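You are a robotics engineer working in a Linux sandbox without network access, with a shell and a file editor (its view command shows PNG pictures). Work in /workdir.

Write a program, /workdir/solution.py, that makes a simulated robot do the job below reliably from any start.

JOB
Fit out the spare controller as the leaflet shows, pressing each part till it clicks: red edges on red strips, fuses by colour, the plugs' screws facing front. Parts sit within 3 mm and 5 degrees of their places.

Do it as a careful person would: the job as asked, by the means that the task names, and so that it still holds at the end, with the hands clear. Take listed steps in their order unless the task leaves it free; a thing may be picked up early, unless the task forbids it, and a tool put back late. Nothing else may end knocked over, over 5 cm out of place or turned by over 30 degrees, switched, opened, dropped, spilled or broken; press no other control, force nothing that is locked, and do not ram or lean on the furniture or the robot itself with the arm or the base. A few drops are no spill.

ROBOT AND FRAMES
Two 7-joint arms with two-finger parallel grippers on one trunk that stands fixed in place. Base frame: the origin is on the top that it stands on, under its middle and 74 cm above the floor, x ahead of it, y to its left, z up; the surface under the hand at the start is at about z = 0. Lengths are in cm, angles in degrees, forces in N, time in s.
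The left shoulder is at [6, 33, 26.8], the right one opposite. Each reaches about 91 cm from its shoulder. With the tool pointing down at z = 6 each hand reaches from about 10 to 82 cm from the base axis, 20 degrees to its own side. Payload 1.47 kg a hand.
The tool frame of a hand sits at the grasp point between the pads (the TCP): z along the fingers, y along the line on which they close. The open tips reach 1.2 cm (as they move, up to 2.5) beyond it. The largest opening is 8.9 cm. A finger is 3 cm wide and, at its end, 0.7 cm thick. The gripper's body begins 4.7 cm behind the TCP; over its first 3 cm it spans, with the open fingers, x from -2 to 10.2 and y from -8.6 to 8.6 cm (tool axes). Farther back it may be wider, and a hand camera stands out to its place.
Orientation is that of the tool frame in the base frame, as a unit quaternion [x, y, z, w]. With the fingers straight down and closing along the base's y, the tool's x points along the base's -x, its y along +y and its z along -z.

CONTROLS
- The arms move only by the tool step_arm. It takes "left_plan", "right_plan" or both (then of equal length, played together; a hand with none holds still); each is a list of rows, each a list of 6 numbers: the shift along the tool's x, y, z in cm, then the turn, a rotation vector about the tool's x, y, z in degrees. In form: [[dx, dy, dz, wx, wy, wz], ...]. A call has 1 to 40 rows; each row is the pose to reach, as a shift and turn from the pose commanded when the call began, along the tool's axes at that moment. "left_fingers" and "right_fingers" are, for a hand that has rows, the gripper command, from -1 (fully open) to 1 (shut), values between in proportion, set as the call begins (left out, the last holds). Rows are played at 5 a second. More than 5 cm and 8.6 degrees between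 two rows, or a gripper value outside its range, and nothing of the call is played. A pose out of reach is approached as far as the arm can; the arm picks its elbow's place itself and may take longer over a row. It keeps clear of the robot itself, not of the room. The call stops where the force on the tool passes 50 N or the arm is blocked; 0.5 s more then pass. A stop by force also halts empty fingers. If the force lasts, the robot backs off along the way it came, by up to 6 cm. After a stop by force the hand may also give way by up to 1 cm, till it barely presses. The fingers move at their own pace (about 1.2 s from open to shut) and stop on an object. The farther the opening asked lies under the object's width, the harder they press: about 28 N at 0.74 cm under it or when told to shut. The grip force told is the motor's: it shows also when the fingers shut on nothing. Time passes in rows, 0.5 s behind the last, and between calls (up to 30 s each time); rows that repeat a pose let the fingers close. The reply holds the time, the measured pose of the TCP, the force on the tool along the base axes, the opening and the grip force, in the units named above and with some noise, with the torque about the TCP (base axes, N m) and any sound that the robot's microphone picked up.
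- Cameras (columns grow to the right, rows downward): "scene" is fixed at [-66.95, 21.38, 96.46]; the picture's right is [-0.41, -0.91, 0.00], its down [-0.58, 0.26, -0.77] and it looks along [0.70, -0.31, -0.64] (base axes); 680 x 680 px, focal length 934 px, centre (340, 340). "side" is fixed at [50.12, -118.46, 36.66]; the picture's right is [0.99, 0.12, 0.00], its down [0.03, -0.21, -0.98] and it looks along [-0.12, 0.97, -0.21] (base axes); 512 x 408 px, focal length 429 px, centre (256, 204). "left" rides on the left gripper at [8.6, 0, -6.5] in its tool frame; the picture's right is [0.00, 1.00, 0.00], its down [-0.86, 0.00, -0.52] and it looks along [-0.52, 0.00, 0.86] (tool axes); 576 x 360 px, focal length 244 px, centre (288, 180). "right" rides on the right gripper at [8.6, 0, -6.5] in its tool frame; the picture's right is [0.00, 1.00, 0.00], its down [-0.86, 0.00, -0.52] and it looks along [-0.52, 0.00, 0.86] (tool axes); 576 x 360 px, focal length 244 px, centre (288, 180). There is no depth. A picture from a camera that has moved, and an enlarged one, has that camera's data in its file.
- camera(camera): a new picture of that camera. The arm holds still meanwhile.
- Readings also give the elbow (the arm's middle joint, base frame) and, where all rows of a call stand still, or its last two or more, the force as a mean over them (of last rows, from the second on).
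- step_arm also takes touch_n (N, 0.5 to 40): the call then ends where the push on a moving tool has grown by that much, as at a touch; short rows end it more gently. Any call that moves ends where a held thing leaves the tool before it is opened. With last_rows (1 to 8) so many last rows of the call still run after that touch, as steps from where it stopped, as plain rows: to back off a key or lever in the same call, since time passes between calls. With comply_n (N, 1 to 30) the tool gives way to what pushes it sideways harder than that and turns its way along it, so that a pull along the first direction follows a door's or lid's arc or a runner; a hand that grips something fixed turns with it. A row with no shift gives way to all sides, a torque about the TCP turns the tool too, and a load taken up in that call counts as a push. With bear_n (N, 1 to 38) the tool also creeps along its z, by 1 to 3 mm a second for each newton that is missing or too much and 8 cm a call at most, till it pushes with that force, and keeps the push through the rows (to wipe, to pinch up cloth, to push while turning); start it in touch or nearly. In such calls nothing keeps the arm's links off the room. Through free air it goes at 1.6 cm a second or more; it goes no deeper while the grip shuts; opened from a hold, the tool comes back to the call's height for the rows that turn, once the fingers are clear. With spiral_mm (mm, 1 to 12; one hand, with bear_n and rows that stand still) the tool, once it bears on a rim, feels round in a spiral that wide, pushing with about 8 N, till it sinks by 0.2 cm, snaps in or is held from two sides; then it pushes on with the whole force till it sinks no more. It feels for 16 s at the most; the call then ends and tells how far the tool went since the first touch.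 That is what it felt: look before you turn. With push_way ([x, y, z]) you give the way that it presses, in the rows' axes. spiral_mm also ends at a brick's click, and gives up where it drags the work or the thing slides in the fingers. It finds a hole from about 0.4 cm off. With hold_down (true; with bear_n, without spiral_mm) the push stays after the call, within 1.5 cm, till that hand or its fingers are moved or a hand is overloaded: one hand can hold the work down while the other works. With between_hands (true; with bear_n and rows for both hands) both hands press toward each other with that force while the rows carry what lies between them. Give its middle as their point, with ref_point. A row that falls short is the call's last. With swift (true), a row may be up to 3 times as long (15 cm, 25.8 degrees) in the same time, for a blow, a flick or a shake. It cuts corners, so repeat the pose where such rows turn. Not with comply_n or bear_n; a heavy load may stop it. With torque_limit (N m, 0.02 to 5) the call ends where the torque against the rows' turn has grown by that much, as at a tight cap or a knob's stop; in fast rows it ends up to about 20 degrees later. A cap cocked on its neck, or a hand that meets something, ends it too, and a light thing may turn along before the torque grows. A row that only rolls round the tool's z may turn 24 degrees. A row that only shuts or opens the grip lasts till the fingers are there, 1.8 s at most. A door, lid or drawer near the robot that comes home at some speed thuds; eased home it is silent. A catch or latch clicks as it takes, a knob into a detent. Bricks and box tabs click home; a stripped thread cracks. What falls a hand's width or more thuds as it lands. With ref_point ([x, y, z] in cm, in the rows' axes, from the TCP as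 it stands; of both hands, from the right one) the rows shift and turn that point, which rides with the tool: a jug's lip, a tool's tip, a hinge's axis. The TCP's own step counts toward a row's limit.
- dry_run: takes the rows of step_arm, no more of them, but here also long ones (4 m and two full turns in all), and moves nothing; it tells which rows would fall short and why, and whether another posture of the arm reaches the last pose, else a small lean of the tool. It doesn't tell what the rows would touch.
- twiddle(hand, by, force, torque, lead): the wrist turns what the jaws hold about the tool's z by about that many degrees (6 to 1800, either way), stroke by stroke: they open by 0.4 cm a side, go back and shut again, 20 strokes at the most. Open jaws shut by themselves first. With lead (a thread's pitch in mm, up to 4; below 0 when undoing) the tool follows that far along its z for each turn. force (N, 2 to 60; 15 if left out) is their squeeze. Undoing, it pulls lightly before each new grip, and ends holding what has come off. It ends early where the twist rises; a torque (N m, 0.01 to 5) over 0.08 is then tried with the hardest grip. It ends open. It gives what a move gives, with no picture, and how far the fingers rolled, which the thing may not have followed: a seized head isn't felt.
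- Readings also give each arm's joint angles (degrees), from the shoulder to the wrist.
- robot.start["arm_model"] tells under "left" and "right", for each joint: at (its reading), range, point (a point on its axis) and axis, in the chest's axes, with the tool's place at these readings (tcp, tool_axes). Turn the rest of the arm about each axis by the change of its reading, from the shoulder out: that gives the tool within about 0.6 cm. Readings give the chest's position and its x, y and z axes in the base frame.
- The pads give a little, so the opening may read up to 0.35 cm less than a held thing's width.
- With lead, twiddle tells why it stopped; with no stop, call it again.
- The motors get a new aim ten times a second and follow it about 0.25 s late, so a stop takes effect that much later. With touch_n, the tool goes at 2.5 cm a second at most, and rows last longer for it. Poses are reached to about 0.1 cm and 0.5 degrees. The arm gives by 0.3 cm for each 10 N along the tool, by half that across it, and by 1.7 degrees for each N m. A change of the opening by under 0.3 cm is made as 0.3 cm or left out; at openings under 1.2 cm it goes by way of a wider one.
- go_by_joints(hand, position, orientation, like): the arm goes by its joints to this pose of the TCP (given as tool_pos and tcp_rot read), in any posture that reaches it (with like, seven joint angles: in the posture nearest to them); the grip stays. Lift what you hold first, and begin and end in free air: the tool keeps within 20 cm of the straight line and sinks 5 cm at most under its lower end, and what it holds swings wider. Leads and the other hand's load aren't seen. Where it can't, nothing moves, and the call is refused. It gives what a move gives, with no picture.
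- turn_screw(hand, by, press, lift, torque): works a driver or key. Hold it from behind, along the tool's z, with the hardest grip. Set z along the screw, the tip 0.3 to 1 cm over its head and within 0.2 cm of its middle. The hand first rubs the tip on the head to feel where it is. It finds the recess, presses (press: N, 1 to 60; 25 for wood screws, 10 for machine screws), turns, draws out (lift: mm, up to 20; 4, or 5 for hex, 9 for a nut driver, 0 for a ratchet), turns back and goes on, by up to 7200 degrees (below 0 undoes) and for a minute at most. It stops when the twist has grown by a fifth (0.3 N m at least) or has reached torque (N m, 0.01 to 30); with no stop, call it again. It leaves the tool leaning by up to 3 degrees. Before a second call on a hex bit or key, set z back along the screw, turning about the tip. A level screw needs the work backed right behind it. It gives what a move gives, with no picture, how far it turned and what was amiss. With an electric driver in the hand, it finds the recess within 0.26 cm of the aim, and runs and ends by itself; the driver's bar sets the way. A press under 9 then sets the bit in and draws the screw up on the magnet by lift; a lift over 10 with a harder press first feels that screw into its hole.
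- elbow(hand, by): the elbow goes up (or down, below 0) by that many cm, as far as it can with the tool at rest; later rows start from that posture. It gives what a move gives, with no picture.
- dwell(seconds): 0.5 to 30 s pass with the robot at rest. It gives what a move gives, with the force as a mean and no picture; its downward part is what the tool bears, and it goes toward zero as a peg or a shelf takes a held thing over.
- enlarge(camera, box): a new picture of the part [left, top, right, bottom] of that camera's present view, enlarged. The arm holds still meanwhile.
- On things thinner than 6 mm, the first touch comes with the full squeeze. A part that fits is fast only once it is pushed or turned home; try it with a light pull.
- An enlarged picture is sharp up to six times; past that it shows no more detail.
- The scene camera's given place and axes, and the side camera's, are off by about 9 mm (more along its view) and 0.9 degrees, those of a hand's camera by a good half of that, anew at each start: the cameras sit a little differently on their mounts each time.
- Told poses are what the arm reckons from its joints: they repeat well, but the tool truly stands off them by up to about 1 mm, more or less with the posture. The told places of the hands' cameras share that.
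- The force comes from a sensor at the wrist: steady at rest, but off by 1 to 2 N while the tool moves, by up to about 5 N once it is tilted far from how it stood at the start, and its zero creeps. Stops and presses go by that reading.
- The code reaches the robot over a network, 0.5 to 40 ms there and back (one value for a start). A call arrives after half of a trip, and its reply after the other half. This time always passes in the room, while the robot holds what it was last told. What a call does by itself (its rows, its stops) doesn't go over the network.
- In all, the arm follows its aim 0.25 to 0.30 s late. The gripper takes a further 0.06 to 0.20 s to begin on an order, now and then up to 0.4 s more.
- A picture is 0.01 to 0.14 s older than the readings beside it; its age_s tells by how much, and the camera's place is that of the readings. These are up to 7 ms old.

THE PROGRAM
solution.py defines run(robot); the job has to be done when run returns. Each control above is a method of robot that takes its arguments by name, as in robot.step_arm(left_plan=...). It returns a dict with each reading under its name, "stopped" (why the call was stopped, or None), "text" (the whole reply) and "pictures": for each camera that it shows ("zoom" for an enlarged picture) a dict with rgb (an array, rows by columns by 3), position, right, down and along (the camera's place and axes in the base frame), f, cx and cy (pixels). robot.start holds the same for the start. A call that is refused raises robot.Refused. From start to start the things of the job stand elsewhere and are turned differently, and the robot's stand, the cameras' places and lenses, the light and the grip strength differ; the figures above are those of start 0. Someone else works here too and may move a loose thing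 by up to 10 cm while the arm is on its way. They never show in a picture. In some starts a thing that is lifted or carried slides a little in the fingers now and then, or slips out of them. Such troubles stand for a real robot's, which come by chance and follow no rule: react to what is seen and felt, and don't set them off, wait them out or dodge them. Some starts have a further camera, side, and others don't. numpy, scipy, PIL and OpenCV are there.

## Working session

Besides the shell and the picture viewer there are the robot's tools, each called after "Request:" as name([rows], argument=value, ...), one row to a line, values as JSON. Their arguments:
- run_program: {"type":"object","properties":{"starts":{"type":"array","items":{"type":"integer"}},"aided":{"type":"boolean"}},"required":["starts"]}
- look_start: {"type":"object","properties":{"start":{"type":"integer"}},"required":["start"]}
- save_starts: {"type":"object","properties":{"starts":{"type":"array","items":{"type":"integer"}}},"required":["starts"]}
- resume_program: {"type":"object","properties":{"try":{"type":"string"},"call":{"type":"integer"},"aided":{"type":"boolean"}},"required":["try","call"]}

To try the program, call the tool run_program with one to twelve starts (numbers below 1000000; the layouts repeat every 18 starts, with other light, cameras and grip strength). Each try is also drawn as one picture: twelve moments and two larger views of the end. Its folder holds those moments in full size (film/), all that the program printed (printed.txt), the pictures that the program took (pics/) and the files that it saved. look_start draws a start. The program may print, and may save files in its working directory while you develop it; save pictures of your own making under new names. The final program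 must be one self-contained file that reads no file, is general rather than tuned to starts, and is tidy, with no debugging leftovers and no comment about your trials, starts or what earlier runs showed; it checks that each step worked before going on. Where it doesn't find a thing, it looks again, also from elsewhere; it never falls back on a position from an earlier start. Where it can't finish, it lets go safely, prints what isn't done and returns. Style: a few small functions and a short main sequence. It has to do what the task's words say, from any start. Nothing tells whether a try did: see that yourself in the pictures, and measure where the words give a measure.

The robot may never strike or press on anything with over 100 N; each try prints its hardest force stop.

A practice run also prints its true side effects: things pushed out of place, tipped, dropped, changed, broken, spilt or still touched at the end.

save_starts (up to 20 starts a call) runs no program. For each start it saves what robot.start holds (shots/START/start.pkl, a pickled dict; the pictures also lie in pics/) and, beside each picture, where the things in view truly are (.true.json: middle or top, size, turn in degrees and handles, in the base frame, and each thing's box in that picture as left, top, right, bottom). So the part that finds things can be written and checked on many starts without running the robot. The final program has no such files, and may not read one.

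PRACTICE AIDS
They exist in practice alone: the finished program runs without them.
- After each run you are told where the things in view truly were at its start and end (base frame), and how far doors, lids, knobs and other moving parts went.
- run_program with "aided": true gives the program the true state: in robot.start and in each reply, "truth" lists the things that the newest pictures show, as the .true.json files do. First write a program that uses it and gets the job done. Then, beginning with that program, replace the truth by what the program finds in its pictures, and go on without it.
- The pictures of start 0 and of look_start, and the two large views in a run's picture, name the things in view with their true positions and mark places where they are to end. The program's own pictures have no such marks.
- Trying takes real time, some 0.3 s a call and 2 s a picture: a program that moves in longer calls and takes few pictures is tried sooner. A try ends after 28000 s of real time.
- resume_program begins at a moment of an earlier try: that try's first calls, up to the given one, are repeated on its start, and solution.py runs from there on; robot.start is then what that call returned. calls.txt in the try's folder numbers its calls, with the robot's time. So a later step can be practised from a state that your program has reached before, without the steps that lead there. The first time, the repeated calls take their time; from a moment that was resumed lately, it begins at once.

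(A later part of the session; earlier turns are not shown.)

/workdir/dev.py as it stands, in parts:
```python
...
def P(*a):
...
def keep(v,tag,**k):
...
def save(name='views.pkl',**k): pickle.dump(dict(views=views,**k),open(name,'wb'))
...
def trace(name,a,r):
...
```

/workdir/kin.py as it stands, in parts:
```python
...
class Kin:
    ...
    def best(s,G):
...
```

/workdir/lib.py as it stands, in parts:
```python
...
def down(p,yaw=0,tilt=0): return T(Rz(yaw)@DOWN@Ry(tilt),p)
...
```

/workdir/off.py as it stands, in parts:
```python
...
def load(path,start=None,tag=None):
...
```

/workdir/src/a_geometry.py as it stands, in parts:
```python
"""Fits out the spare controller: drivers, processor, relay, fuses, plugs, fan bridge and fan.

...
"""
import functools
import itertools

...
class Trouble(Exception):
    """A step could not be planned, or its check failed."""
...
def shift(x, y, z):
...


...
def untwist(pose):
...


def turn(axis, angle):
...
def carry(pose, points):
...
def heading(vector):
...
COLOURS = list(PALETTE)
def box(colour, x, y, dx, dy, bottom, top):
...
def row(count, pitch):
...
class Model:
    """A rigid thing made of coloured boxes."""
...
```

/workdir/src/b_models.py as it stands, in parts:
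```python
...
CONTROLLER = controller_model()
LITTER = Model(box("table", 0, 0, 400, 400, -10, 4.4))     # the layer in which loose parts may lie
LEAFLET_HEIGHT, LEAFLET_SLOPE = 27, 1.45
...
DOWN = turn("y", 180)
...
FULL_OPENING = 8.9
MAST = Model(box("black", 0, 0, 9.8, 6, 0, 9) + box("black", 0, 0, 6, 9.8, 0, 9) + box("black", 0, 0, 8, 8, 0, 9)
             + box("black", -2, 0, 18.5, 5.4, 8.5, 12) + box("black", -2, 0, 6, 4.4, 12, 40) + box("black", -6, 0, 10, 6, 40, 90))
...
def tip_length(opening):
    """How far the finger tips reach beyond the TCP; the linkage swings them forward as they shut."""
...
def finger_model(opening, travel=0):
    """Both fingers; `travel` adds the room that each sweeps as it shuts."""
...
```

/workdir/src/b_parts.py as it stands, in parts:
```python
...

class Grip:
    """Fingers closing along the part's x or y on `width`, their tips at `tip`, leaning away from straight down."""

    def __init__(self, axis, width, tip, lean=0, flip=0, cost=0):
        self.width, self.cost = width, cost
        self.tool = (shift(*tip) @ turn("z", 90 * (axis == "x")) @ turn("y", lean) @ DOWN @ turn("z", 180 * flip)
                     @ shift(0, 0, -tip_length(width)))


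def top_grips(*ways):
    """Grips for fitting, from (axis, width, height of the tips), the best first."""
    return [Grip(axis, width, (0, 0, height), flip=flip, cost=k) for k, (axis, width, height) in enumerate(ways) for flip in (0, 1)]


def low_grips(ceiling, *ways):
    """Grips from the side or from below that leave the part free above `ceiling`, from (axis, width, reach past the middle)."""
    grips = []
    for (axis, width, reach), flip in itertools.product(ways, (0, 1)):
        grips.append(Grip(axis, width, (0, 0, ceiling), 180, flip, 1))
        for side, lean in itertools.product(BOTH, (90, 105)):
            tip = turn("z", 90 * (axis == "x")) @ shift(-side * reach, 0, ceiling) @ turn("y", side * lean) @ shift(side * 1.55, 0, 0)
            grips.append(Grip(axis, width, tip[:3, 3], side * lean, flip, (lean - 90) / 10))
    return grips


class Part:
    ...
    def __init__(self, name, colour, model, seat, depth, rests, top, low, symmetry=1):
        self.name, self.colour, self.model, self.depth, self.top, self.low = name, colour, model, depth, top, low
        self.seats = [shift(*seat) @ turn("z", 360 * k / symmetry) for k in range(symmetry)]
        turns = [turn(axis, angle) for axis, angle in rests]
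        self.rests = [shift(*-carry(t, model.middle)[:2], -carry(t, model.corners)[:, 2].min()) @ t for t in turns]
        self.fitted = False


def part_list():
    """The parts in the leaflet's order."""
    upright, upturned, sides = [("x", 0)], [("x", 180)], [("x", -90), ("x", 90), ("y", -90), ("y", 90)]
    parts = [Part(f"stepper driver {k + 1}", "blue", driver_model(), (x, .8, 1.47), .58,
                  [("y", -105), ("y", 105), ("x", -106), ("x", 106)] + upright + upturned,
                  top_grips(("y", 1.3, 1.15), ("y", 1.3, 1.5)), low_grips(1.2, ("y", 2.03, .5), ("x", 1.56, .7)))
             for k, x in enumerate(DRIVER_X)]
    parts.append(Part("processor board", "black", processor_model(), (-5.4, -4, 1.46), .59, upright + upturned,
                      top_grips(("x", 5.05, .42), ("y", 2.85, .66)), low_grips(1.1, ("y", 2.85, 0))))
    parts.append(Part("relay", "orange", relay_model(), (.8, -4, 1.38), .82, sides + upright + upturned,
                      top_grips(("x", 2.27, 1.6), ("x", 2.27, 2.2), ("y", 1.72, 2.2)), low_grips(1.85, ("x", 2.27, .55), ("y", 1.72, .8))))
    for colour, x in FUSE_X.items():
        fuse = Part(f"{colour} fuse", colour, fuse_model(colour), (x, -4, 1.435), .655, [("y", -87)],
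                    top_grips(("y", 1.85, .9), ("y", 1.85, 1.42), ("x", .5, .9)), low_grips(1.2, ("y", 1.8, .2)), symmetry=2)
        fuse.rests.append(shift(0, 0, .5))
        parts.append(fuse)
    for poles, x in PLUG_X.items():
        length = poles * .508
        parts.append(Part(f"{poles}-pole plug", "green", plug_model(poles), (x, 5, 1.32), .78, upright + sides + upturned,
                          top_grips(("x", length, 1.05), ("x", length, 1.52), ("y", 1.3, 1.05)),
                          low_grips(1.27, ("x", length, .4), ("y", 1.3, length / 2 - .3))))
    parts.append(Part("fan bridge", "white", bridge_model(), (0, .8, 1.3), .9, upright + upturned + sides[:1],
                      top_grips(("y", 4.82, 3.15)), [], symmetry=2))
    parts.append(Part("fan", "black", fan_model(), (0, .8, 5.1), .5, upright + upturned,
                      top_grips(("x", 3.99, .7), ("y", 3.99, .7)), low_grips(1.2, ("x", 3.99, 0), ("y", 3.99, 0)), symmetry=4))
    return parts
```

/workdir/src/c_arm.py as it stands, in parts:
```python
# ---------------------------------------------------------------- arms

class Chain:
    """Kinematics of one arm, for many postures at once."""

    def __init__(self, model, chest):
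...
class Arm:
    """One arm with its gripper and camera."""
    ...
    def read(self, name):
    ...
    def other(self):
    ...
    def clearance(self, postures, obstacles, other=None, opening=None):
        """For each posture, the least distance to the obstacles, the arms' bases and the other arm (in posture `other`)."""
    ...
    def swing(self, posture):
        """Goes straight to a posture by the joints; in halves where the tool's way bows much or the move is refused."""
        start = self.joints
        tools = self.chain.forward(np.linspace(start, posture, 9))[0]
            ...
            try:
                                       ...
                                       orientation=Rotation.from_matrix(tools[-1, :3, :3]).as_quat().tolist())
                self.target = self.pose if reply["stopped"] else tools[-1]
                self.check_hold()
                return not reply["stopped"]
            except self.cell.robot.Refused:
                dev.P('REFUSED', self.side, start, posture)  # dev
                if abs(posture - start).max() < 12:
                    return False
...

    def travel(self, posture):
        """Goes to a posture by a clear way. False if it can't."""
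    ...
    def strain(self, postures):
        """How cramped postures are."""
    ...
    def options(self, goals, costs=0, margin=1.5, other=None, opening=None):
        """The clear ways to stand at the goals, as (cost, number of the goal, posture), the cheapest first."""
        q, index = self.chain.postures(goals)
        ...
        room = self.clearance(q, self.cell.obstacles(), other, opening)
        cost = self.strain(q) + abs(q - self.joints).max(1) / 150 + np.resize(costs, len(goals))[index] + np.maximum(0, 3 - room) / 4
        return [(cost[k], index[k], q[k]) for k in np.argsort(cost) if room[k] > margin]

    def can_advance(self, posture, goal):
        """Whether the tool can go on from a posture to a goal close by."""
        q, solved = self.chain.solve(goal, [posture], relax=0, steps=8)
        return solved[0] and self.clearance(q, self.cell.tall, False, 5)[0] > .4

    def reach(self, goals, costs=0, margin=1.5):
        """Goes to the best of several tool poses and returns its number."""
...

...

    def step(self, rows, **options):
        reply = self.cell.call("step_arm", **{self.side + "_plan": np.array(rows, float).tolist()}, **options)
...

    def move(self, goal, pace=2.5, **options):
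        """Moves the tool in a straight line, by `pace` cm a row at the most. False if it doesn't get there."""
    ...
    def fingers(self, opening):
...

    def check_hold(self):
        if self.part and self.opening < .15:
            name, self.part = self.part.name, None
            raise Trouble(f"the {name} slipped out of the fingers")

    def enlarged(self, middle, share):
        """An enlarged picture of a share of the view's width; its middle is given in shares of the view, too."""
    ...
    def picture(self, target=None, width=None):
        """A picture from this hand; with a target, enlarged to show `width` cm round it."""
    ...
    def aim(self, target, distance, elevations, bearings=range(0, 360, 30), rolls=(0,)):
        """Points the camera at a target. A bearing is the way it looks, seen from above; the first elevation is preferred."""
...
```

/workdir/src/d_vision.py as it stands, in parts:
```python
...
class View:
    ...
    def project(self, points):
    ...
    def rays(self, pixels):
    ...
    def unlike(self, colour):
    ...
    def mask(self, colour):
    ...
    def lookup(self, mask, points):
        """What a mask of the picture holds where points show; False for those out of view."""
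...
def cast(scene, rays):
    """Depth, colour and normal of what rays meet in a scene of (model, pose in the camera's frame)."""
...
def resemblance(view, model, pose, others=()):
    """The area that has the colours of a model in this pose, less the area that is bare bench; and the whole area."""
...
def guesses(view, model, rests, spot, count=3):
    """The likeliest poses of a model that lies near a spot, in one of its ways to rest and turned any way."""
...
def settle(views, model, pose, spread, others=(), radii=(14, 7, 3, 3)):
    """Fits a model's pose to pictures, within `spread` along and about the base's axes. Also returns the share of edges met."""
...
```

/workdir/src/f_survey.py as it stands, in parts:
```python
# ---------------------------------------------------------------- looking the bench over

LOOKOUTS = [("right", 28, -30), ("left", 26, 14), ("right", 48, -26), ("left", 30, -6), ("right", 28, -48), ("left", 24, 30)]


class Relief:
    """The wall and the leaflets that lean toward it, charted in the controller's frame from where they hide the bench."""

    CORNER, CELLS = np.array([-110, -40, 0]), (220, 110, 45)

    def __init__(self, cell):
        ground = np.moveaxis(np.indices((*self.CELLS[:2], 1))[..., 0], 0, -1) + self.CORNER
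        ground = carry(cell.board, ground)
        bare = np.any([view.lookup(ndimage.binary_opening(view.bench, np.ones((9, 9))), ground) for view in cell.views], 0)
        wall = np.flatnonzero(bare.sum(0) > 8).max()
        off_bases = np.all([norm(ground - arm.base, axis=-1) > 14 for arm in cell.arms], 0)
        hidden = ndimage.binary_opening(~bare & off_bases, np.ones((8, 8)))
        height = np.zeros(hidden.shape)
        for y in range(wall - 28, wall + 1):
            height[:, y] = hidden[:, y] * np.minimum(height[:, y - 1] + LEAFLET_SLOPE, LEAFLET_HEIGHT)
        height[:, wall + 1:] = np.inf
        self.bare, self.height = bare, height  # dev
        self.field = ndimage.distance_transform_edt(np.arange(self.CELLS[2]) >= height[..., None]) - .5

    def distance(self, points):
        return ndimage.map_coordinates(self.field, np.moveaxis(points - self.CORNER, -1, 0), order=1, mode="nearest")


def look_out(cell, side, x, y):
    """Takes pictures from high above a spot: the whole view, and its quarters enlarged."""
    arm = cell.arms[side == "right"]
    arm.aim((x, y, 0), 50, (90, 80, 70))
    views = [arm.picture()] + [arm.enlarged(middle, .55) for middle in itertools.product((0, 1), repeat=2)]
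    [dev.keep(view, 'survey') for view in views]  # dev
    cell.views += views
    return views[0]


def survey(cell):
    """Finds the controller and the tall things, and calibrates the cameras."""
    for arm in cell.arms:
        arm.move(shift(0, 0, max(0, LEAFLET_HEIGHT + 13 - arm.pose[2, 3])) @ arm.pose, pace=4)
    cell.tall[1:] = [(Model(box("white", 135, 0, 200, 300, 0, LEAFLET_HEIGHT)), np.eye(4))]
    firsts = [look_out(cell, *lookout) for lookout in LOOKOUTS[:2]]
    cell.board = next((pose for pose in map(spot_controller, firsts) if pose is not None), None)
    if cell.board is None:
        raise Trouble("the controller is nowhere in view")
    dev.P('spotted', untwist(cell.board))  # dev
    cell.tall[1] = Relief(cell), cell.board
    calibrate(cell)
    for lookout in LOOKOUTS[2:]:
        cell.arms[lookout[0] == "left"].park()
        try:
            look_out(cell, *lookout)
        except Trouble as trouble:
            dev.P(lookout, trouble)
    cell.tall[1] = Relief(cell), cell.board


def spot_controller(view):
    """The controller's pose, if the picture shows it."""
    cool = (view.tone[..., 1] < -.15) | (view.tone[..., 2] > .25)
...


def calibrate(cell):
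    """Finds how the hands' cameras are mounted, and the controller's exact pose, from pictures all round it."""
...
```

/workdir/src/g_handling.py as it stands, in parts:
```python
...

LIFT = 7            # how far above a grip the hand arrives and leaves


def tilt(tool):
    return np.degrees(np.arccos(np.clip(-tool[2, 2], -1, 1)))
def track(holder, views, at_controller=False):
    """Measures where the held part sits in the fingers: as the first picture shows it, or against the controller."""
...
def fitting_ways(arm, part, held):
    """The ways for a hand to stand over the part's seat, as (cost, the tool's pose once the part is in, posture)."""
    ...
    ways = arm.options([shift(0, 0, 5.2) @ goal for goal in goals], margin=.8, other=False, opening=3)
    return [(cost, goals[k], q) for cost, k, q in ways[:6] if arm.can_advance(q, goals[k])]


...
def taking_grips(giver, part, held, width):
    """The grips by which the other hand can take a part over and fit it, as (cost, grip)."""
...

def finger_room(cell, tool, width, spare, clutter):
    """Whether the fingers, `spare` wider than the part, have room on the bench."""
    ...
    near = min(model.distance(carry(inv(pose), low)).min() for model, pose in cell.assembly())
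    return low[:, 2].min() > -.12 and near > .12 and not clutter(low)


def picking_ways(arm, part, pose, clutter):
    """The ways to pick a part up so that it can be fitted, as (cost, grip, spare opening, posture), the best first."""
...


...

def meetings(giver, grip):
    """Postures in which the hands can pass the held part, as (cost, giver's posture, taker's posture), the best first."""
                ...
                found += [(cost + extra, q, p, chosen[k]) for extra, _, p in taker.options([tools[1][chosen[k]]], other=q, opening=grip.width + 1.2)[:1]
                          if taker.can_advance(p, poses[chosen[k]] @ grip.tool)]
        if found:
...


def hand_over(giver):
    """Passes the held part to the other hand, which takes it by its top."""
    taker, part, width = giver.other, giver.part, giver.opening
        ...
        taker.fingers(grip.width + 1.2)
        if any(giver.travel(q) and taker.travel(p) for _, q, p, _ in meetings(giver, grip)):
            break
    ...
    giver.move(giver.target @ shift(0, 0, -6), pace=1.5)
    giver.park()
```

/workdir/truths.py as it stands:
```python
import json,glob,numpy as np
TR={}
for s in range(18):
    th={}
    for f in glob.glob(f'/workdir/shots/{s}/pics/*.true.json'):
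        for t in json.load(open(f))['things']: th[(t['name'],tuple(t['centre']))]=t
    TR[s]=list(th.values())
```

View /workdir/v/a.png

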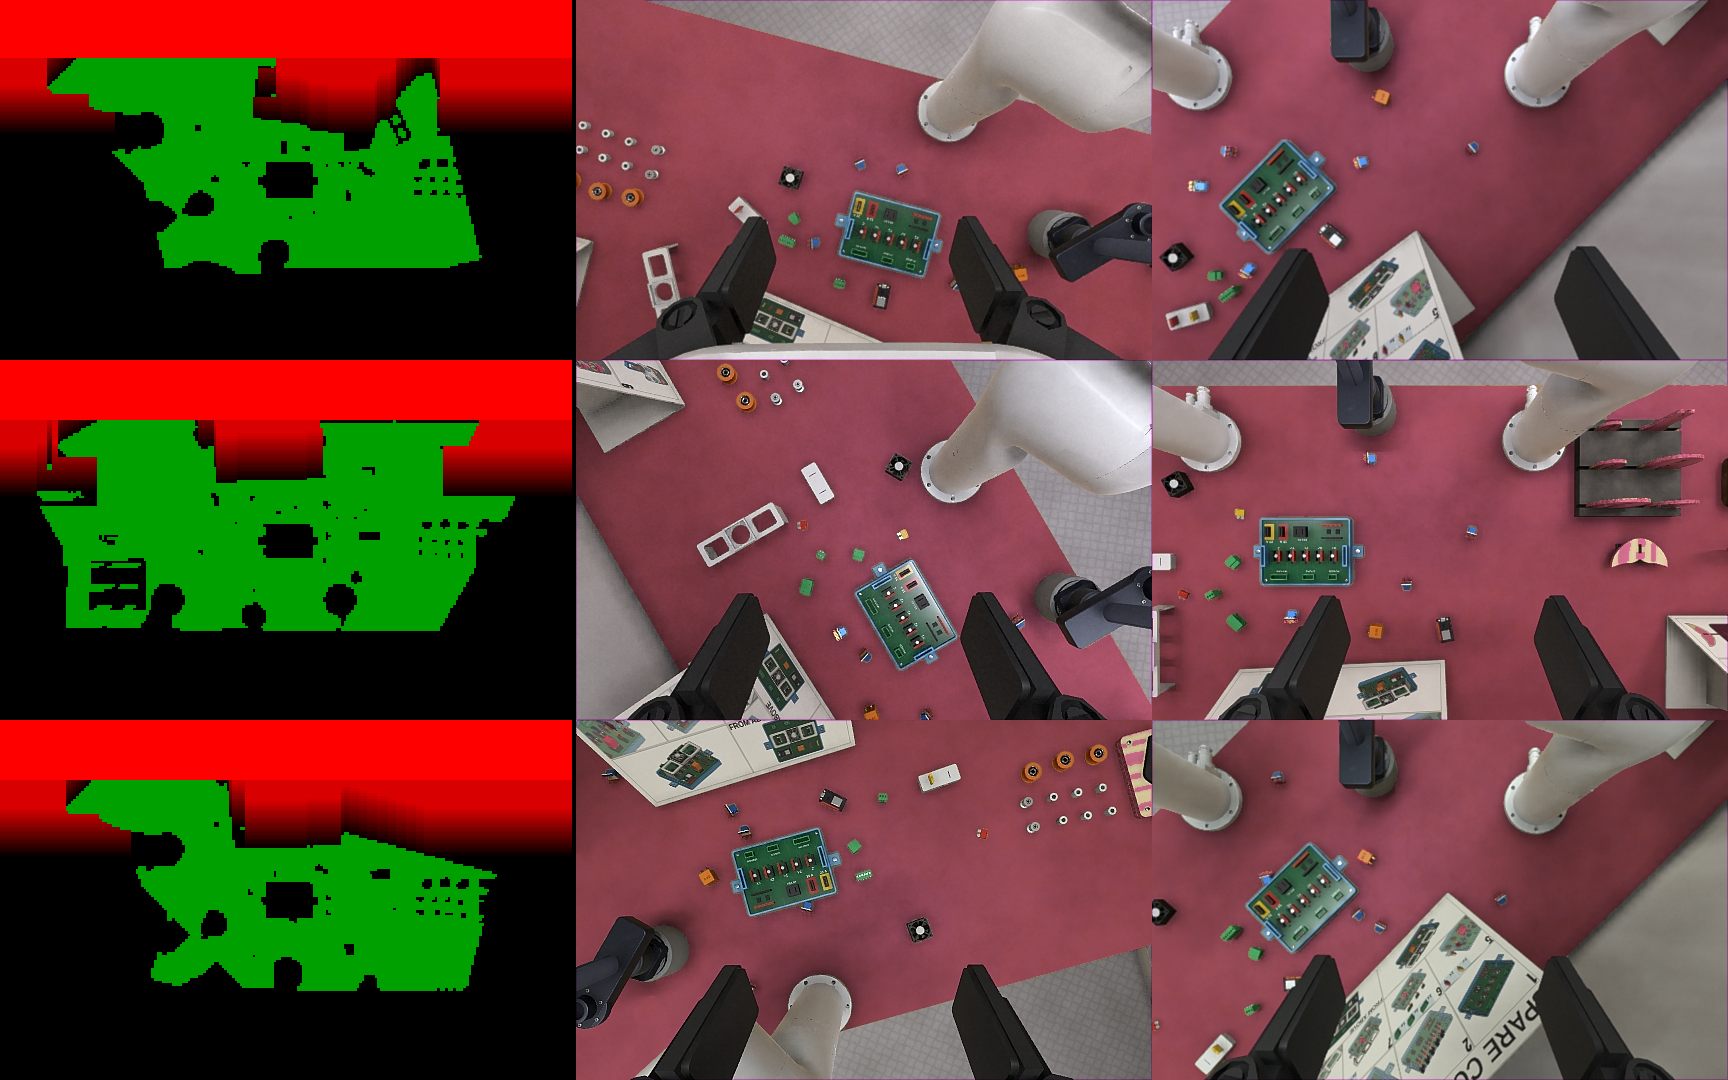

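```bash
cd /workdir && python3 - <<'E'
s=open('src/c_arm.py').read()
s=s.replace('''                self.target = self.pose if reply["stopped"] else tools[-1]
                self.check_hold()
                return not reply["stopped"]
''','''                self.target = self.pose if reply["stopped"] else tools[-1]
                self.check_hold()
                if reply["stopped"]:
                    raise Trouble(f"the {self.side} arm met something on its way")
                return True
''')
a=s.index('    def reach(self'); b=s.index('    def step(self')
s=s[:a]+'''    def reach(self, goals, costs=0, margin=1.5, other=None):
        """Goes to the best of several tool poses and returns its number."""
        for _, index, posture in self.options(goals, costs, margin, other)[:8]:
            if self.travel(posture):
                return index
        raise Trouble(f"the {self.side} hand finds no clear way")

    def park(self, other=None):
        """Goes high up and near its own base, well clear of the other arm (in posture `other`)."""
        parked = self.pose[2, 3] > 34 and norm((self.pose[:3, 3] - self.base)[:2]) < 24
        if not parked or self.clearance([self.joints], [], other)[0] < 4:
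            angles = np.array([15, 40, -10, -30, 80, 130])
            spots = [shift(*self.base) @ turn("z", np.sign(self.base[1]) * angle) @ shift(22, 0, 38) @ DOWN for angle in angles]
            self.reach([spot @ turn("z", roll) for spot in spots for roll in (0, 90, -90)], np.repeat(range(6), 3) * .3, 4, other)

    def go(self, posture):
        """Sends the other arm out of the way and goes to a posture. False if it can't."""
        self.other.park(posture)
        return self.travel(posture)

'''+s[b:]
s=s.replace('''        cost = self.strain(q) + abs(q - self.joints).max(1) / 150 + np.resize(costs, len(goals))[index] + np.maximum(0, 3 - room) / 4
''','''        cost = self.strain(q) + abs(q - self.joints).max(1) / 150 + np.resize(costs, len(goals))[index] + np.maximum(0, 3 - room) / 4
        cost += self.cell.random.random(len(q)) * self.cell.setbacks
''')
s=s.replace('''    def check_hold(self):
        if self.part and self.opening < .15:
            name, self.part = self.part.name, None
            raise Trouble(f"the {name} slipped out of the fingers")
''','''    def rise(self, height=LIFT):
        self.move(shift(0, 0, height) @ self.target, pace=1.5)

    def check_hold(self):
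        if self.part and self.opening < .15:
            name, self.part = self.part.name, None
            raise Trouble(f"the {name} slipped out of the fingers")
''')
s=s.replace('''# ---------------------------------------------------------------- arms
''','''# ---------------------------------------------------------------- arms

LIFT = 7            # how far above a grip the hand arrives and leaves

''')
open('src/c_arm.py','w').write(s)

s=open('src/b_parts.py').read()
s=s.replace('''        self.fitted = False
''','''        sizes = (model.high - model.low)[model.colour == COLOURS.index(colour)]
        self.area = (sizes * np.roll(sizes, 1, 1)).sum() / 2    # how much of its colour shows, on average
        self.fitted = False
''')
open('src/b_parts.py','w').write(s)

s=open('src/f_survey.py').read()
cal=s[s.index('def spot_controller'):]
open('src/f_survey.py','w').write('''# ---------------------------------------------------------------- looking the bench over

LOOKOUTS = [("right", 28, -30), ("left", 26, 14), ("right", 48, -26), ("left", 30, -6), ("right", 28, -48), ("left", 24, 30)]
Sighting = collections.namedtuple("Sighting", "colour place area")


def bare(views, points):
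    """Which of the points on the bench lie bare in any of the pictures."""
    return np.any([view.lookup(ndimage.binary_opening(view.bench, np.ones((9, 9))), points) for view in views], 0)


class Relief:
    """The wall and the leaflets that lean toward it, charted in the controller's frame from where they hide the bench."""

    CORNER, CELLS = np.array([-110, -40, 0]), (220, 110, 45)

    def __init__(self, cell):
        ground = carry(cell.board, np.moveaxis(np.indices((*self.CELLS[:2], 1))[..., 0], 0, -1) + self.CORNER)
        regions = ndimage.label(bare(cell.views, ground))[0]
        bench = regions == 1 + np.bincount(regions.ravel())[1:].argmax()
        wall = np.flatnonzero(bench.sum(0) > 8).max()
        off_bases = np.all([norm(ground - arm.base, axis=-1) > 14 for arm in cell.arms], 0)
        hidden = ndimage.binary_opening(~bench & off_bases, np.ones((8, 8)))
        hidden[:, :wall - 28] = False
        height = hidden * ndimage.maximum_filter1d(np.minimum(hidden.cumsum(1) * LEAFLET_SLOPE, LEAFLET_HEIGHT), 11, 0)
        height[:, wall + 1:] = np.inf
        self.bare, self.height = bench, height  # dev
        self.field = ndimage.distance_transform_edt(np.arange(self.CELLS[2]) >= height[..., None]) - .5

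    def distance(self, points):
        return ndimage.map_coordinates(self.field, np.moveaxis(points - self.CORNER, -1, 0), order=1, mode="nearest")


def patches(view, colour):
    """The patches of a colour that have bare bench round them."""
    _, _, stats, middles = cv2.connectedComponentsWithStats(cv2.morphologyEx(np.uint8(view.mask(colour)), cv2.MORPH_CLOSE, np.ones((5, 5))))
    circle = np.array([turn("z", angle)[:3, 0] for angle in range(0, 360, 15)])
    for (*corner, width, height, count), place in zip(stats[1:], view.ground(middles[1:], 1)):
        scale = carry(inv(view.pose), place)[2] / view.f
        whole = min(corner) > 0 and (np.add(corner, (width, height)) < view.size).all()
        ring = place + circle * (2.5 + scale * max(width, height) / 2)
        if whole and .25 < count * scale ** 2 < 120 and view.lookup(view.bench, ring).mean() > .3:
            yield Sighting(colour, place, count * scale ** 2)


def note(cell, view):
    """Brings the sightings up to date with a picture."""
    spread = np.array(list(itertools.product(row(5, .5), row(5, .5), [0])))
    cell.sightings = [old for old in cell.sightings if not view.lookup(view.bench, old.place + spread).all()]
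    for colour in sorted({part.colour for part in cell.parts if not part.fitted}):
        cell.sightings += [new for new in patches(view, colour)
                           if min(model.distance(carry(inv(pose), new.place)) for model, pose in cell.tall + cell.assembly()[:1]) > .3]


def look_out(cell, side, x, y):
    """Pictures from high above a spot: the whole view, and its quarters enlarged. No pictures if the hand can't get there."""
    arm = cell.arms[side == "right"]
    try:
        if cell.board is not None:
            arm.other.park()
        arm.aim((x, y, 0), 50, (90, 80, 70))
    except Trouble as trouble:
        dev.P('lookout', side, x, y, trouble)  # dev
        return []
    views = [arm.picture()] + [arm.enlarged(middle, .55) for middle in itertools.product((0, 1), repeat=2)]
    [dev.keep(view, 'survey') for view in views]  # dev
    cell.views += views
    return views


'''+cal.rstrip()+'''


def survey(cell):
    """Finds the controller and the tall things, calibrates the cameras and notes where parts may lie."""
    for arm in cell.arms:
        arm.rise(max(0, LEAFLET_HEIGHT + 13 - arm.pose[2, 3]))
    cell.tall[1:] = [(Model(box("white", 135, 0, 200, 300, 0, LEAFLET_HEIGHT)), np.eye(4))]
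    lookouts, board = list(LOOKOUTS), None
    while board is None or len(lookouts) > 4:
        if not lookouts:
            raise Trouble("the controller is nowhere in view")
        for view in look_out(cell, *lookouts.pop(0))[:1]:
            board = spot_controller(view) if board is None else board
    cell.board = board
    cell.tall[1] = Relief(cell), cell.board
    calibrate(cell)
    for lookout in lookouts:
        look_out(cell, *lookout)
    cell.tall[1] = Relief(cell), cell.board
    for view in cell.views:
        note(cell, view)
''')
s=open('src/a_geometry.py').read()
s=s.replace("import functools\n","import collections\nimport functools\n")
open('src/a_geometry.py','w').write(s)
E
cat > src/e_cell.py <<'E'
# ---------------------------------------------------------------- the bench

class Cell:
    """The robot and what it knows of the bench."""

    def __init__(self, robot):
        self.robot, self.start, self.state = robot, robot.start, dict(robot.start)
        self.arms = [Arm(self, side) for side in ("left", "right")]
        self.parts = part_list()
        self.board = None                   # the controller's pose
        self.tall = [(MAST, np.eye(4))]     # tall things, as (model, pose)
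        self.views = []                     # pictures of the whole bench
        self.sightings = []                 # patches that may be parts
        self.clicks = 0                     # how many clicks were heard
        self.setbacks = 0                   # failed attempts at the present part; they make the plans vary
        self.random = np.random.default_rng(0)

    def call(self, name, **arguments):
        reply = getattr(self.robot, name)(**arguments)
        self.state.update(reply)
        self.clicks += any(line.startswith("heard") and ("snap" in line or "click" in line) for line in reply["text"].splitlines())
        dev.trace(name, arguments, reply)  # dev
        return reply

    def assembly(self):
        """The controller and the parts fitted so far, as (model, pose)."""
        return [(CONTROLLER, self.board)] + [(part.model, self.board @ part.seats[0]) for part in self.parts if part.fitted]

    def obstacles(self):
        """What a travelling arm keeps clear of."""
        fitted = [(model.hull, pose) for model, pose in self.assembly()[-2:]] if self.board is not None else []
        return [(LITTER, np.eye(4)), *self.tall, *fitted]

    def forget(self, place, reach=2):
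        self.sightings = [sighting for sighting in self.sightings if norm((sighting.place - place)[:2]) > reach]
E
git -C /workdir status >/dev/null 2>&1 || true
mv src/g_handling.py src/h_handling.py
cat > src/g_finding.py <<'E'
# ---------------------------------------------------------------- finding a part

FAR_LOOKOUTS = [("right", 55, -45), ("left", 50, 15), ("right", 12, -12), ("left", 12, 12), ("right", 15, -62), ("left", 20, 55)]


def recognise(view, part, spot):
    """The part's likeliest pose near a spot, as (how much speaks for it, quality from 0 to 1, pose)."""
    results = []
    for guess in guesses(view, part.model, part.rests, spot):
        pose, share = settle([view], part.model, guess, [.3, .3, .1, 2, 2, 8], view.arm.cell.assembly()[:1])
        alike, area = resemblance(view, part.model, pose)
        dev.P('  guess', part.name, untwist(pose).round(1), 'share %.2f alike %.2f of %.2f' % (share, alike, area))  # dev
        results.append((share ** 2 * alike, share * np.clip(alike / (area + .1) / .3, 0, 1), pose))
    return max(results, key=lambda result: result[0])


def look_at(cell, spot):
    """Brings one hand's camera over a spot, and returns that arm."""
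    for arm in sorted(cell.arms, key=lambda arm: abs(norm(spot - arm.base) - 40)):
        try:
            arm.other.park()
            arm.fingers(FULL_OPENING)
            arm.aim(spot, 24, (85, 75, 62, 50))
            return arm
        except Trouble as trouble:
            dev.P('look_at', trouble)  # dev
            continue
    return None


def inspect(cell, part, spot):
    """The part's pose and a picture of its surroundings, if it lies at the spot. Otherwise None."""
    cell.forget(spot)
    arm = look_at(cell, spot)
    if arm is None:
        return None
    wide = arm.picture(spot, 20 + part.model.size[0])
    dev.keep(wide, 'wide', part=part.name, spot=spot)  # dev
    note(cell, wide)
    near = [patch for patch in patches(wide, part.colour) if norm(patch.place - spot) < 2.5]
    if not near:
        return None
    spot = max(near, key=lambda patch: patch.area).place
    view = arm.picture(spot, 1.5 + 1.5 * norm(part.model.size))
    dev.keep(view, 'part', part=part.name, spot=spot)  # dev
    rivals = {other.area: other for other in reversed(cell.parts) if other.colour == part.colour and not other.fitted}
    (_, quality, pose), best = max(((recognise(view, rival, spot), rival) for rival in rivals.values()), key=lambda pair: pair[0][0])
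    dev.P('inspect', arm.side, spot.round(1), best.name, 'quality %.2f' % quality, 't=%.0f' % cell.state['time'])  # dev
    return (pose, wide) if best is part and quality > .45 else None


def locate(cell, part):
    """Inspects the sightings of the part's colour, the likeliest first; looks the bench over again when they run out."""
    lookouts, passed = LOOKOUTS + FAR_LOOKOUTS, []
    for _ in range(40):
        ranked = sorted(((abs(np.log(area / part.area)) + norm(place - cell.board[:3, 3]) / 60, *place)
                         for colour, place, area in cell.sightings
                         if colour == part.colour and all(norm(place - spot) > 2 for spot in passed)))
        if ranked and ranked[0][0] < (2.2 if len(lookouts) > len(FAR_LOOKOUTS) else 3):
            passed.append(np.array(ranked[0][1:]))
            found = inspect(cell, part, passed[-1])
            if found:
                return found
        elif lookouts:
            for view in look_out(cell, *lookouts.pop(0)):
                note(cell, view)
    raise Trouble(f"the {part.name} is nowhere to be found")


def clutter(view, part, pose):
    """A test whether any of some points may lie in a thing other than the part."""
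    own = np.zeros(view.bench.shape, np.uint8)
    cv2.fillConvexPoly(own, cv2.convexHull(view.project(carry(pose, part.model.corners)).astype(np.int32)), 1)
    own = cv2.dilate(own, np.ones((9, 9))) > 0
    shade = view.unlike("table") < np.minimum(.9, view.unlike("black") - .3)
    things = ~view.bench & ~own & ~shade
    if carry(pose, part.model.corners)[:, 2].min() > .3:
        things &= ~view.mask("white")       # it stands in a holder, which is lower than the fingers go
    things = ndimage.binary_opening(things, np.ones((3, 3)))
    return lambda points: view.lookup(things, points[points[:, 2] < 2.6]).any() if points[:, 2].min() < 2.6 else False
E
python3 - <<'E'
s=open('/workdir/src/h_handling.py').read()
s=s.replace('''LIFT = 7            # how far above a grip the hand arrives and leaves


''','''STILL = [[0] * 6]


''')
a=s.index('def picking_ways'); b=s.index('def meetings')
s=s[:a]+'''def loose_grips(part, pose):
    """Grips that only serve to shift a part: across any level axis and leaning, for where an upright hand has no room."""
    middle, grips = carry(pose, part.model.middle), []
    usual = [inv(pose)[:3, :3] @ (pose @ grip.tool)[:3, 1] for grip in part.top + part.low if tilt(pose @ grip.tool) < 33]
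    for axis, flip, lean, cant in itertools.product(range(3), (90, -90), (0, 20, -20, 40, -40), (0, 15, -15)):
        width = part.model.size[axis]
        if abs(pose[2, axis]) < .3 and width < FULL_OPENING - 2:
            tool = shift(*middle) @ turn("z", heading(pose[:3, axis]) + flip) @ turn("x", cant) @ turn("y", lean) @ DOWN
            tool = tool @ shift(np.sign(lean) * .9, 0, -tip_length(width))
            floor = max(.05, middle[2] - .7) - carry(tool, finger_model(round(width + .7, 2)).corners)[:, 2].min()
            unusual = all(abs(across[axis]) < .9 for across in usual)
            grips.append(Grip(inv(pose) @ shift(0, 0, floor) @ tool, width, abs(lean) / 25 + abs(cant) / 8 + unusual * 2))
    return grips


def picking_ways(arm, part, pose, cluttered, grips):
    """The ways to pick a part up by one of the grips, as (cost, arm, grip, spare opening, posture)."""
    ways = []
    for grip in grips:
        tool, loose = pose @ grip.tool, grip not in part.top + part.low
        spare = next((s for s in (1.4, .7) if (loose or tilt(tool) < 33) and finger_room(arm.cell, tool, grip.width, s, cluttered)), None)
        if spare is None:
            continue
        postures = [(cost, q) for cost, _, q in arm.options([shift(0, 0, LIFT) @ tool], margin=.8, other=False, opening=grip.width + spare)
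                    if arm.can_advance(q, tool, grip.width + spare)]
        if not postures:
            continue
        onward = [[0]] if loose else fitting_ways(arm, part, inv(grip.tool)) if grip in part.top else taking_grips(arm, part, inv(grip.tool), grip.width)
        if onward:
            ways.append((grip.cost + postures[0][0] + onward[0][0] + (1.4 - spare) * 2, arm, grip, spare, postures[0][1]))
    return ways


def grasp(arm, part, pose, grip):
    """From above the grip, checks that the part is still there, goes down, shuts the fingers on it and lifts it."""
    arm.move(shift(0, 0, 4.5) @ pose @ grip.tool)
    view = arm.picture(carry(pose, part.model.middle), 1.5 + 1.5 * norm(part.model.size))
    dev.keep(view, 'hover', part=part.name, pose=pose)  # dev
    others = [(finger_model(arm.opening), arm.pose), arm.cell.assembly()[0]]
    seen, share = settle([view], part.model, pose, [.2, .2, .03, 1, 1, 3], others, (20, 10, 5, 3, 3))
    dev.P('hover', arm.side, untwist(inv(pose) @ seen).round(2), 'share %.2f' % share, 'tilt %.0f' % tilt(arm.pose))  # dev
    if share < .4:
        raise Trouble(f"the {part.name} is no longer where it was")
    tool = seen @ grip.tool
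    arm.move(shift(0, 0, 2.5) @ tool)
    if carry(tool, finger_model(grip.width).corners)[:, 2].min() < .12:
        arm.move(shift(0, 0, -.35) @ tool, pace=.25, touch_n=2)
        dev.P('table at', carry(arm.pose, finger_model(arm.opening).corners)[:, 2].min())  # dev
        arm.move(shift(0, 0, .07) @ arm.target)
    else:
        arm.move(tool, pace=.5, touch_n=4)
    if norm((tool - arm.pose)[:3, 3]) > .35:
        raise Trouble(f"the fingers met something beside the {part.name}")
    arm.fingers(0)
    dev.P('grasp', arm.opening, grip.width, arm.read('finger_force'), arm.read('wrist_force'))  # dev
    if abs(arm.opening - grip.width + .1) > (.3 if grip in part.top + part.low else .35 * grip.width):
        arm.fingers(grip.width + .7)
        raise Trouble(f"the fingers missed the {part.name}")
    arm.part, arm.held = part, inv(arm.pose) @ seen
    arm.cell.forget(carry(seen, part.model.middle))
    arm.rise()


def free_places(arm, radius):
    """Places on the bench, handy for both arms, that lay bare that far round."""
    cell = arm.cell
    grid = np.moveaxis(np.mgrid[0:70, -60:60, 0:1][:, :, :, 0], 0, -1).astype(float)
    room = ndimage.distance_transform_edt(bare(cell.views, grid))[::3, ::3].ravel()
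    places = grid[::3, ::3].reshape(-1, 3)
    for sighting in cell.sightings:
        room = np.minimum(room, norm(places - sighting.place, axis=1) - 1)
    room = np.minimum(room, np.min([model.distance(carry(inv(pose), places + [0, 0, 10])) - 5 for model, pose in cell.tall], 0))
    awkward = sum(abs(norm(places - hand.base, axis=1) - 42) ** 2 / 200 for hand in cell.arms) + np.maximum(0, radius + 3 - room)
    return [places[k] for k in np.argsort(awkward) if room[k] > radius][:12]


def put_down(arm):
    """Sets the held part down on a free place."""
    cell, part = arm.cell, arm.part
    tool = min((rest @ inv(arm.held) for rest in part.rests), key=tilt)
    radius = norm(part.model.size[:2]) / 2 + 2.5
    for place in free_places(arm, radius):
        goals = [shift(*place) @ turn("z", angle) @ tool for angle in range(0, 360, 30)]
        ways = arm.options([shift(0, 0, LIFT) @ goal for goal in goals], other=False)
        goal = next((goals[k] for _, k, q in ways[:6] if arm.can_advance(q, goals[k], arm.opening + 1.5) and arm.go(q)), None)
        if goal is None:
            continue
        view = arm.picture()
        disc = place + np.array([p for p in itertools.product(row(9, radius / 4), row(9, radius / 4), [0]) if norm(p) <= radius])
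        hand = [(m, inv(view.pose) @ p) for m, p in ((finger_model(arm.opening), arm.pose), (part.model.hull, arm.pose @ arm.held))]
        shown = cast(hand, view.rays(view.project(disc)))[0] > 100
        dev.P('put down', place, (~view.lookup(view.bench, disc) & shown).sum(), shown.sum())  # dev
        if (~view.lookup(view.bench, disc) & shown).sum() > 4:
            continue
        arm.move(shift(0, 0, 2) @ goal)
        arm.move(shift(0, 0, -.7) @ goal, pace=.3, touch_n=2.5)
        arm.part = None
        arm.fingers(arm.opening + 1.2)
        arm.rise()
        cell.sightings.append(Sighting(part.colour, place + [0, 0, 1], part.area))
        return
    raise Trouble(f"there is no place to put the {part.name} down")


def pick(cell, part):
    """Picks the part up so that it can be fitted; if it lies badly for that, moves it to a better place first."""
    for _ in range(4):
        pose, wide = locate(cell, part)
        cluttered = clutter(wide, part, pose)
        ways = ([way for arm in cell.arms for way in picking_ways(arm, part, pose, cluttered, part.top + part.low)]
                or [way for arm in cell.arms for way in picking_ways(arm, part, pose, cluttered, loose_grips(part, pose))])
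        dev.P('ways', [(round(c, 1), a.side[0], 'top' if g in part.top else 'low' if g in part.low else 'loose', s) for c, a, g, s, q in sorted(ways, key=lambda w: w[0])][:6])  # dev
        for _, arm, grip, spare, posture in sorted(ways, key=lambda way: way[0])[:6]:
            arm.fingers(grip.width + spare)
            if arm.go(posture):
                break
        else:
            raise Trouble(f"no hand can get at the {part.name}")
        grasp(arm, part, pose, grip)
        if grip in part.top + part.low:
            return arm if grip in part.top else hand_over(arm)
        put_down(arm)
    raise Trouble(f"the {part.name} doesn't come to lie well")


'''+s[b:]
s=s.replace('''    giver.park()
''','''    return taker
''')
s=s.replace('''def hand_over(giver):
    """Passes the held part to the other hand, which takes it by its top."""''','''def hand_over(giver):
    """Passes the held part to the other hand, which takes it by its top; returns that arm."""''')
s=s.replace("if any(giver.travel(q) and taker.travel(p)","if any(giver.go(q) and taker.travel(p)")
s=s.replace("if arm.can_advance(q, goals[k])]","if arm.can_advance(q, goals[k], 4)]").replace("if taker.can_advance(p, poses[chosen[k]] @ grip.tool)]","if taker.can_advance(p, poses[chosen[k]] @ grip.tool, 4)]")
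s=s.replace("def finger_room(cell, tool, width, spare, clutter):","def finger_room(cell, tool, width, spare, cluttered):").replace("not clutter(low)","not cluttered(low)")
open('/workdir/src/h_handling.py','w').write(s)
s=open('/workdir/src/c_arm.py').read()
s=s.replace("def can_advance(self, posture, goal):","def can_advance(self, posture, goal, opening):").replace("self.clearance(q, self.cell.tall, False, 5)[0] > .4","self.clearance(q, self.cell.tall, False, opening)[0] > .4")
open('/workdir/src/c_arm.py','w').write(s)
s=open('/workdir/src/b_parts.py').read()
a=s.index('class Grip'); b=s.index('def top_grips')
s=s[:a]+'''class Grip:
    """The tool's pose in the part's frame, and the width that the fingers close on."""

    def __init__(self, tool, width, cost):
        self.tool, self.width, self.cost = tool, width, cost


def grip_at(axis, width, tip, lean, flip, cost):
    """Fingers closing along the part's x or y, their tips at `tip`, leaning away from straight down."""
    tool = shift(*tip) @ turn("z", 90 * (axis == "x")) @ turn("y", lean) @ DOWN @ turn("z", 180 * flip)
    return Grip(tool @ shift(0, 0, -tip_length(width)), width, cost)


'''+s[b:]
s=s.replace("Grip(axis, width, (0, 0, height), flip=flip, cost=k)","grip_at(axis, width, (0, 0, height), 0, flip, k)").replace("grips.append(Grip(axis","grips.append(grip_at(axis")
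open('/workdir/src/b_parts.py','w').write(s)
E
cat > src/i_fitting.py <<'E'
# ---------------------------------------------------------------- fitting a part

def watch(arm, spot):
    """Brings the other hand's camera to where it sees the seat from the side. Returns the arms that see it."""
    sides = heading(arm.pose[:3, 0]) + np.array([0, 30, -30, 55, -55, 125, -125, 150, -150])
    try:
        arm.other.fingers(FULL_OPENING)
        arm.other.aim(spot, 28, (35, 42), sides, rolls=(0, 90, 180, 270))
    except Trouble:
        return [arm]
    return [arm, arm.other]


def bear(arm, force, **options):
    """Pushes straight down, and returns the tool's height."""
    arm.step(STILL * 7, bear_n=force, push_way=(-arm.pose[2, :3]).tolist(), **options)
    dev.P('  bear', force, options, untwist(inv(arm.cell.board) @ arm.pose @ (arm.held if arm.part else np.eye(4)))[:3].round(2), arm.read('wrist_force'), 't=%.0f' % arm.cell.state['time'])  # dev
    return arm.pose[2, 3]


def enter(arm, seat):
    """Lines the held part up over its seat and works it in. Raises Trouble if it stays on the rim."""
    part, clicks = arm.part, arm.cell.clicks
    hover = shift(0, 0, part.depth + .45) @ seat
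    spot, width = carry(hover, part.model.middle * [1, 1, 0]), 3 + norm(part.model.size)
    track(arm, [arm.picture(carry(arm.pose @ arm.held, part.model.middle), width)])
    arm.move(shift(0, 0, 1) @ hover @ inv(arm.held))
    eyes = watch(arm, spot)
    for spiral in (2, 3, 4):
        for _ in range(2):
            arm.move(hover @ inv(arm.held))
            track(arm, [eye.picture(spot, width) for eye in eyes], at_controller=True)
        arm.move(shift(0, 0, -.2) @ hover @ inv(arm.held))
        arm.move(seat @ inv(arm.held), pace=.12, touch_n=3)
        rim = (shift(0, 0, part.depth) @ seat @ inv(arm.held))[2, 3]
        dev.P('touch', untwist(inv(seat) @ arm.pose @ arm.held).round(2), 'rim', part.depth, 'seat', untwist(inv(arm.cell.board) @ seat)[:3])  # dev
        if bear(arm, 13) < rim - .17 or arm.cell.clicks > clicks or bear(arm, 13, spiral_mm=spiral) < rim - .17 or arm.cell.clicks > clicks:
            return
        arm.rise(1)
    raise Trouble(f"the {part.name} doesn't go into its socket")


def press_home(arm, part, seat, clicks):
    """Presses on the part's top with the shut fingers until it clicks."""
    top = carry(seat, np.array([0, 0, part.model.high[:, 2].max()]))
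    tool = shift(*top) @ turn("z", heading(arm.pose[:3, 1]) - 90) @ DOWN @ shift(0, 0, -tip_length(0))
    arm.move(shift(0, 0, part.depth + 1) @ tool)
    arm.fingers(0)
    arm.move(tool, pace=.2, touch_n=3)
    for force in (20, 30, 38, 38):
        if arm.cell.clicks == clicks:
            bear(arm, force)


def fit_part(arm):
    """Takes the held part to its seat and presses it till it clicks."""
    cell, part = arm.cell, arm.part
    goal = next((goal for _, goal, posture in fitting_ways(arm, part, arm.held) if arm.go(posture)), None)
    if goal is None:
        raise Trouble(f"the hand finds no way to the seat of the {part.name}")
    seat, clicks = goal @ arm.held, cell.clicks
    enter(arm, seat)
    for force in (18, 23):
        if cell.clicks == clicks:
            bear(arm, force)
    bear(arm, 2)
    arm.part = None
    arm.fingers(arm.opening + 1)
    if cell.clicks == clicks:
        arm.rise(2.5)
        press_home(arm, part, seat, clicks)
    arm.rise(4)
    arm.fingers(max(arm.opening, 5))
    view = arm.picture(carry(seat, part.model.middle), 3 + norm(part.model.size))
    dev.keep(view, 'fitted', part=part.name)  # dev
    pose, share = settle([view], part.model, seat, [.2, .2, .3, 3, 3, 3], cell.assembly() + [(finger_model(arm.opening), arm.pose)])
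    dev.P('FITTED', part.name, cell.clicks - clicks, untwist(inv(seat) @ pose).round(2), 'share %.2f' % share, 't=%.0f' % cell.state['time'])  # dev
    arm.rise(3)
    if cell.clicks == clicks:
        raise Trouble(f"the {part.name} didn't click")
    part.fitted = True


# ---------------------------------------------------------------- the job

def clear_hands(cell):
    """Gets the hands out of a step that failed, and sets down what they hold."""
    for arm in sorted(cell.arms, key=lambda arm: arm.part is not None):
        if not arm.part:
            arm.fingers(min(arm.opening + 1, FULL_OPENING))
        if arm.pose[2, 3] < LIFT + 3 and tilt(arm.pose) < 50:
            arm.rise()
        elif not arm.part and arm.other.part and norm((arm.pose - arm.other.pose)[:3, 3]) < 12:
            arm.move(arm.target @ shift(0, 0, -5))
        if arm.part:
            put_down(arm)


def install(cell, part):
    """Finds, picks and fits one part; starts over after a mishap."""
    for cell.setbacks in range(6):
        try:
            if cell.setbacks:
                clear_hands(cell)
            fit_part(pick(cell, part))
            return
        except Trouble as trouble:
            print(f"{part.name}: {trouble}")
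            dev.P('TROUBLE', part.name, trouble, 't=%.0f' % cell.state['time'])  # dev
    raise Trouble(f"the {part.name} could not be fitted")


def run(robot):
    cell = Cell(robot)
    try:
        survey(cell)
        for part in cell.parts:
            dev.checkpoint(cell, part)  # dev
            install(cell, part)
    except Trouble as trouble:
        print(f"Stopped: {trouble}. Not fitted:", ", ".join(part.name for part in cell.parts if not part.fitted))
    finally:  # dev
        dev.save(board=cell.board)  # dev
    try:
        clear_hands(cell)
        for arm in cell.arms:
            arm.park()
    except Trouble as trouble:
        print(f"While leaving: {trouble}")
E
cat >> dev.py <<'E'
calls=0
def checkpoint(cell,part):
    P('=====',part.name,'t=%.1f'%cell.state['time'],'cpu %.0f'%time.process_time())
    rel=cell.tall[1][0]
    pickle.dump(dict(board=cell.board,field=rel.field.astype(np.float16),arms=[(a.mount,a.balance,a.target) for a in cell.arms],fitted=[p.fitted for p in cell.parts],
        sightings=[tuple(s) for s in cell.sightings],time=cell.state['time']),open('ck%02d.pkl'%cell.parts.index(part),'wb'))
E
python3 build.py
cat > t.py <<'E'
from off import *
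from truths import TR
import time
key={'stepper driver':0,'processor board':5,'relay':6,'red fuse':7,'yellow fuse':8,'small terminal plug':9,'medium terminal plug':10,'large terminal plug':11,'fan bridge':12,'fan':13}
for r in sys.argv[1:]:
    cell,vs,d=load(r,tag='survey')
    cell.board=d['board'];cell.views=vs
    if 'mounts' in d:
        for a,m in zip(cell.arms,d['mounts']): a.mount=m
    t=time.time();cell.tall.append((Relief(cell),cell.board))
    for v in vs: note(cell,v)
    print(r,len(cell.sightings),time.time()-t)
    T=[t for t in TR[int(r.split('start')[-1])%18]]
    for k in (0,5,6,7,8,9,10,11,12,13):
        part=cell.parts[k];out=[];passed=[]
        for sc,*pl in sorted(((abs(np.log(area / part.area)) + norm(place - cell.board[:3, 3]) / 60, *place) for colour, place, area in cell.sightings if colour == part.colour)):
            if any(norm(np.subtract(pl,p))<2 for p in passed): continue
            passed.append(pl);t=min(T,key=lambda t:norm(np.subtract(t['centre'],pl)[:2]));dd=norm(np.subtract(t['centre'],pl)[:2])
            out.append('%.1f:%s'%(sc,('*' if key.get(t['name'])==k else t['name'][:7]) if dd<2.5 else '(%.0f,%.0f)'%tuple(pl[:2])))
        print('  ',part.name,'%.1f'%part.area,' '.join(out[:9]))
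E
python3 t.py runs/024_start10 runs/024_start0
```

```text
1407 linesTraceback (most recent call last):
  File "/workdir/t.py", line 11, in <module>
    for v in vs: note(cell,v)
                 ~~~~^^^^^^^^
  File "<string>", line 864, in note
  File "<string>", line 864, in <genexpr>
  File "<string>", line 843, in distance
    raise RuntimeError('input and output rank must be > 0')
RuntimeError: input and output rank must be > 0
```

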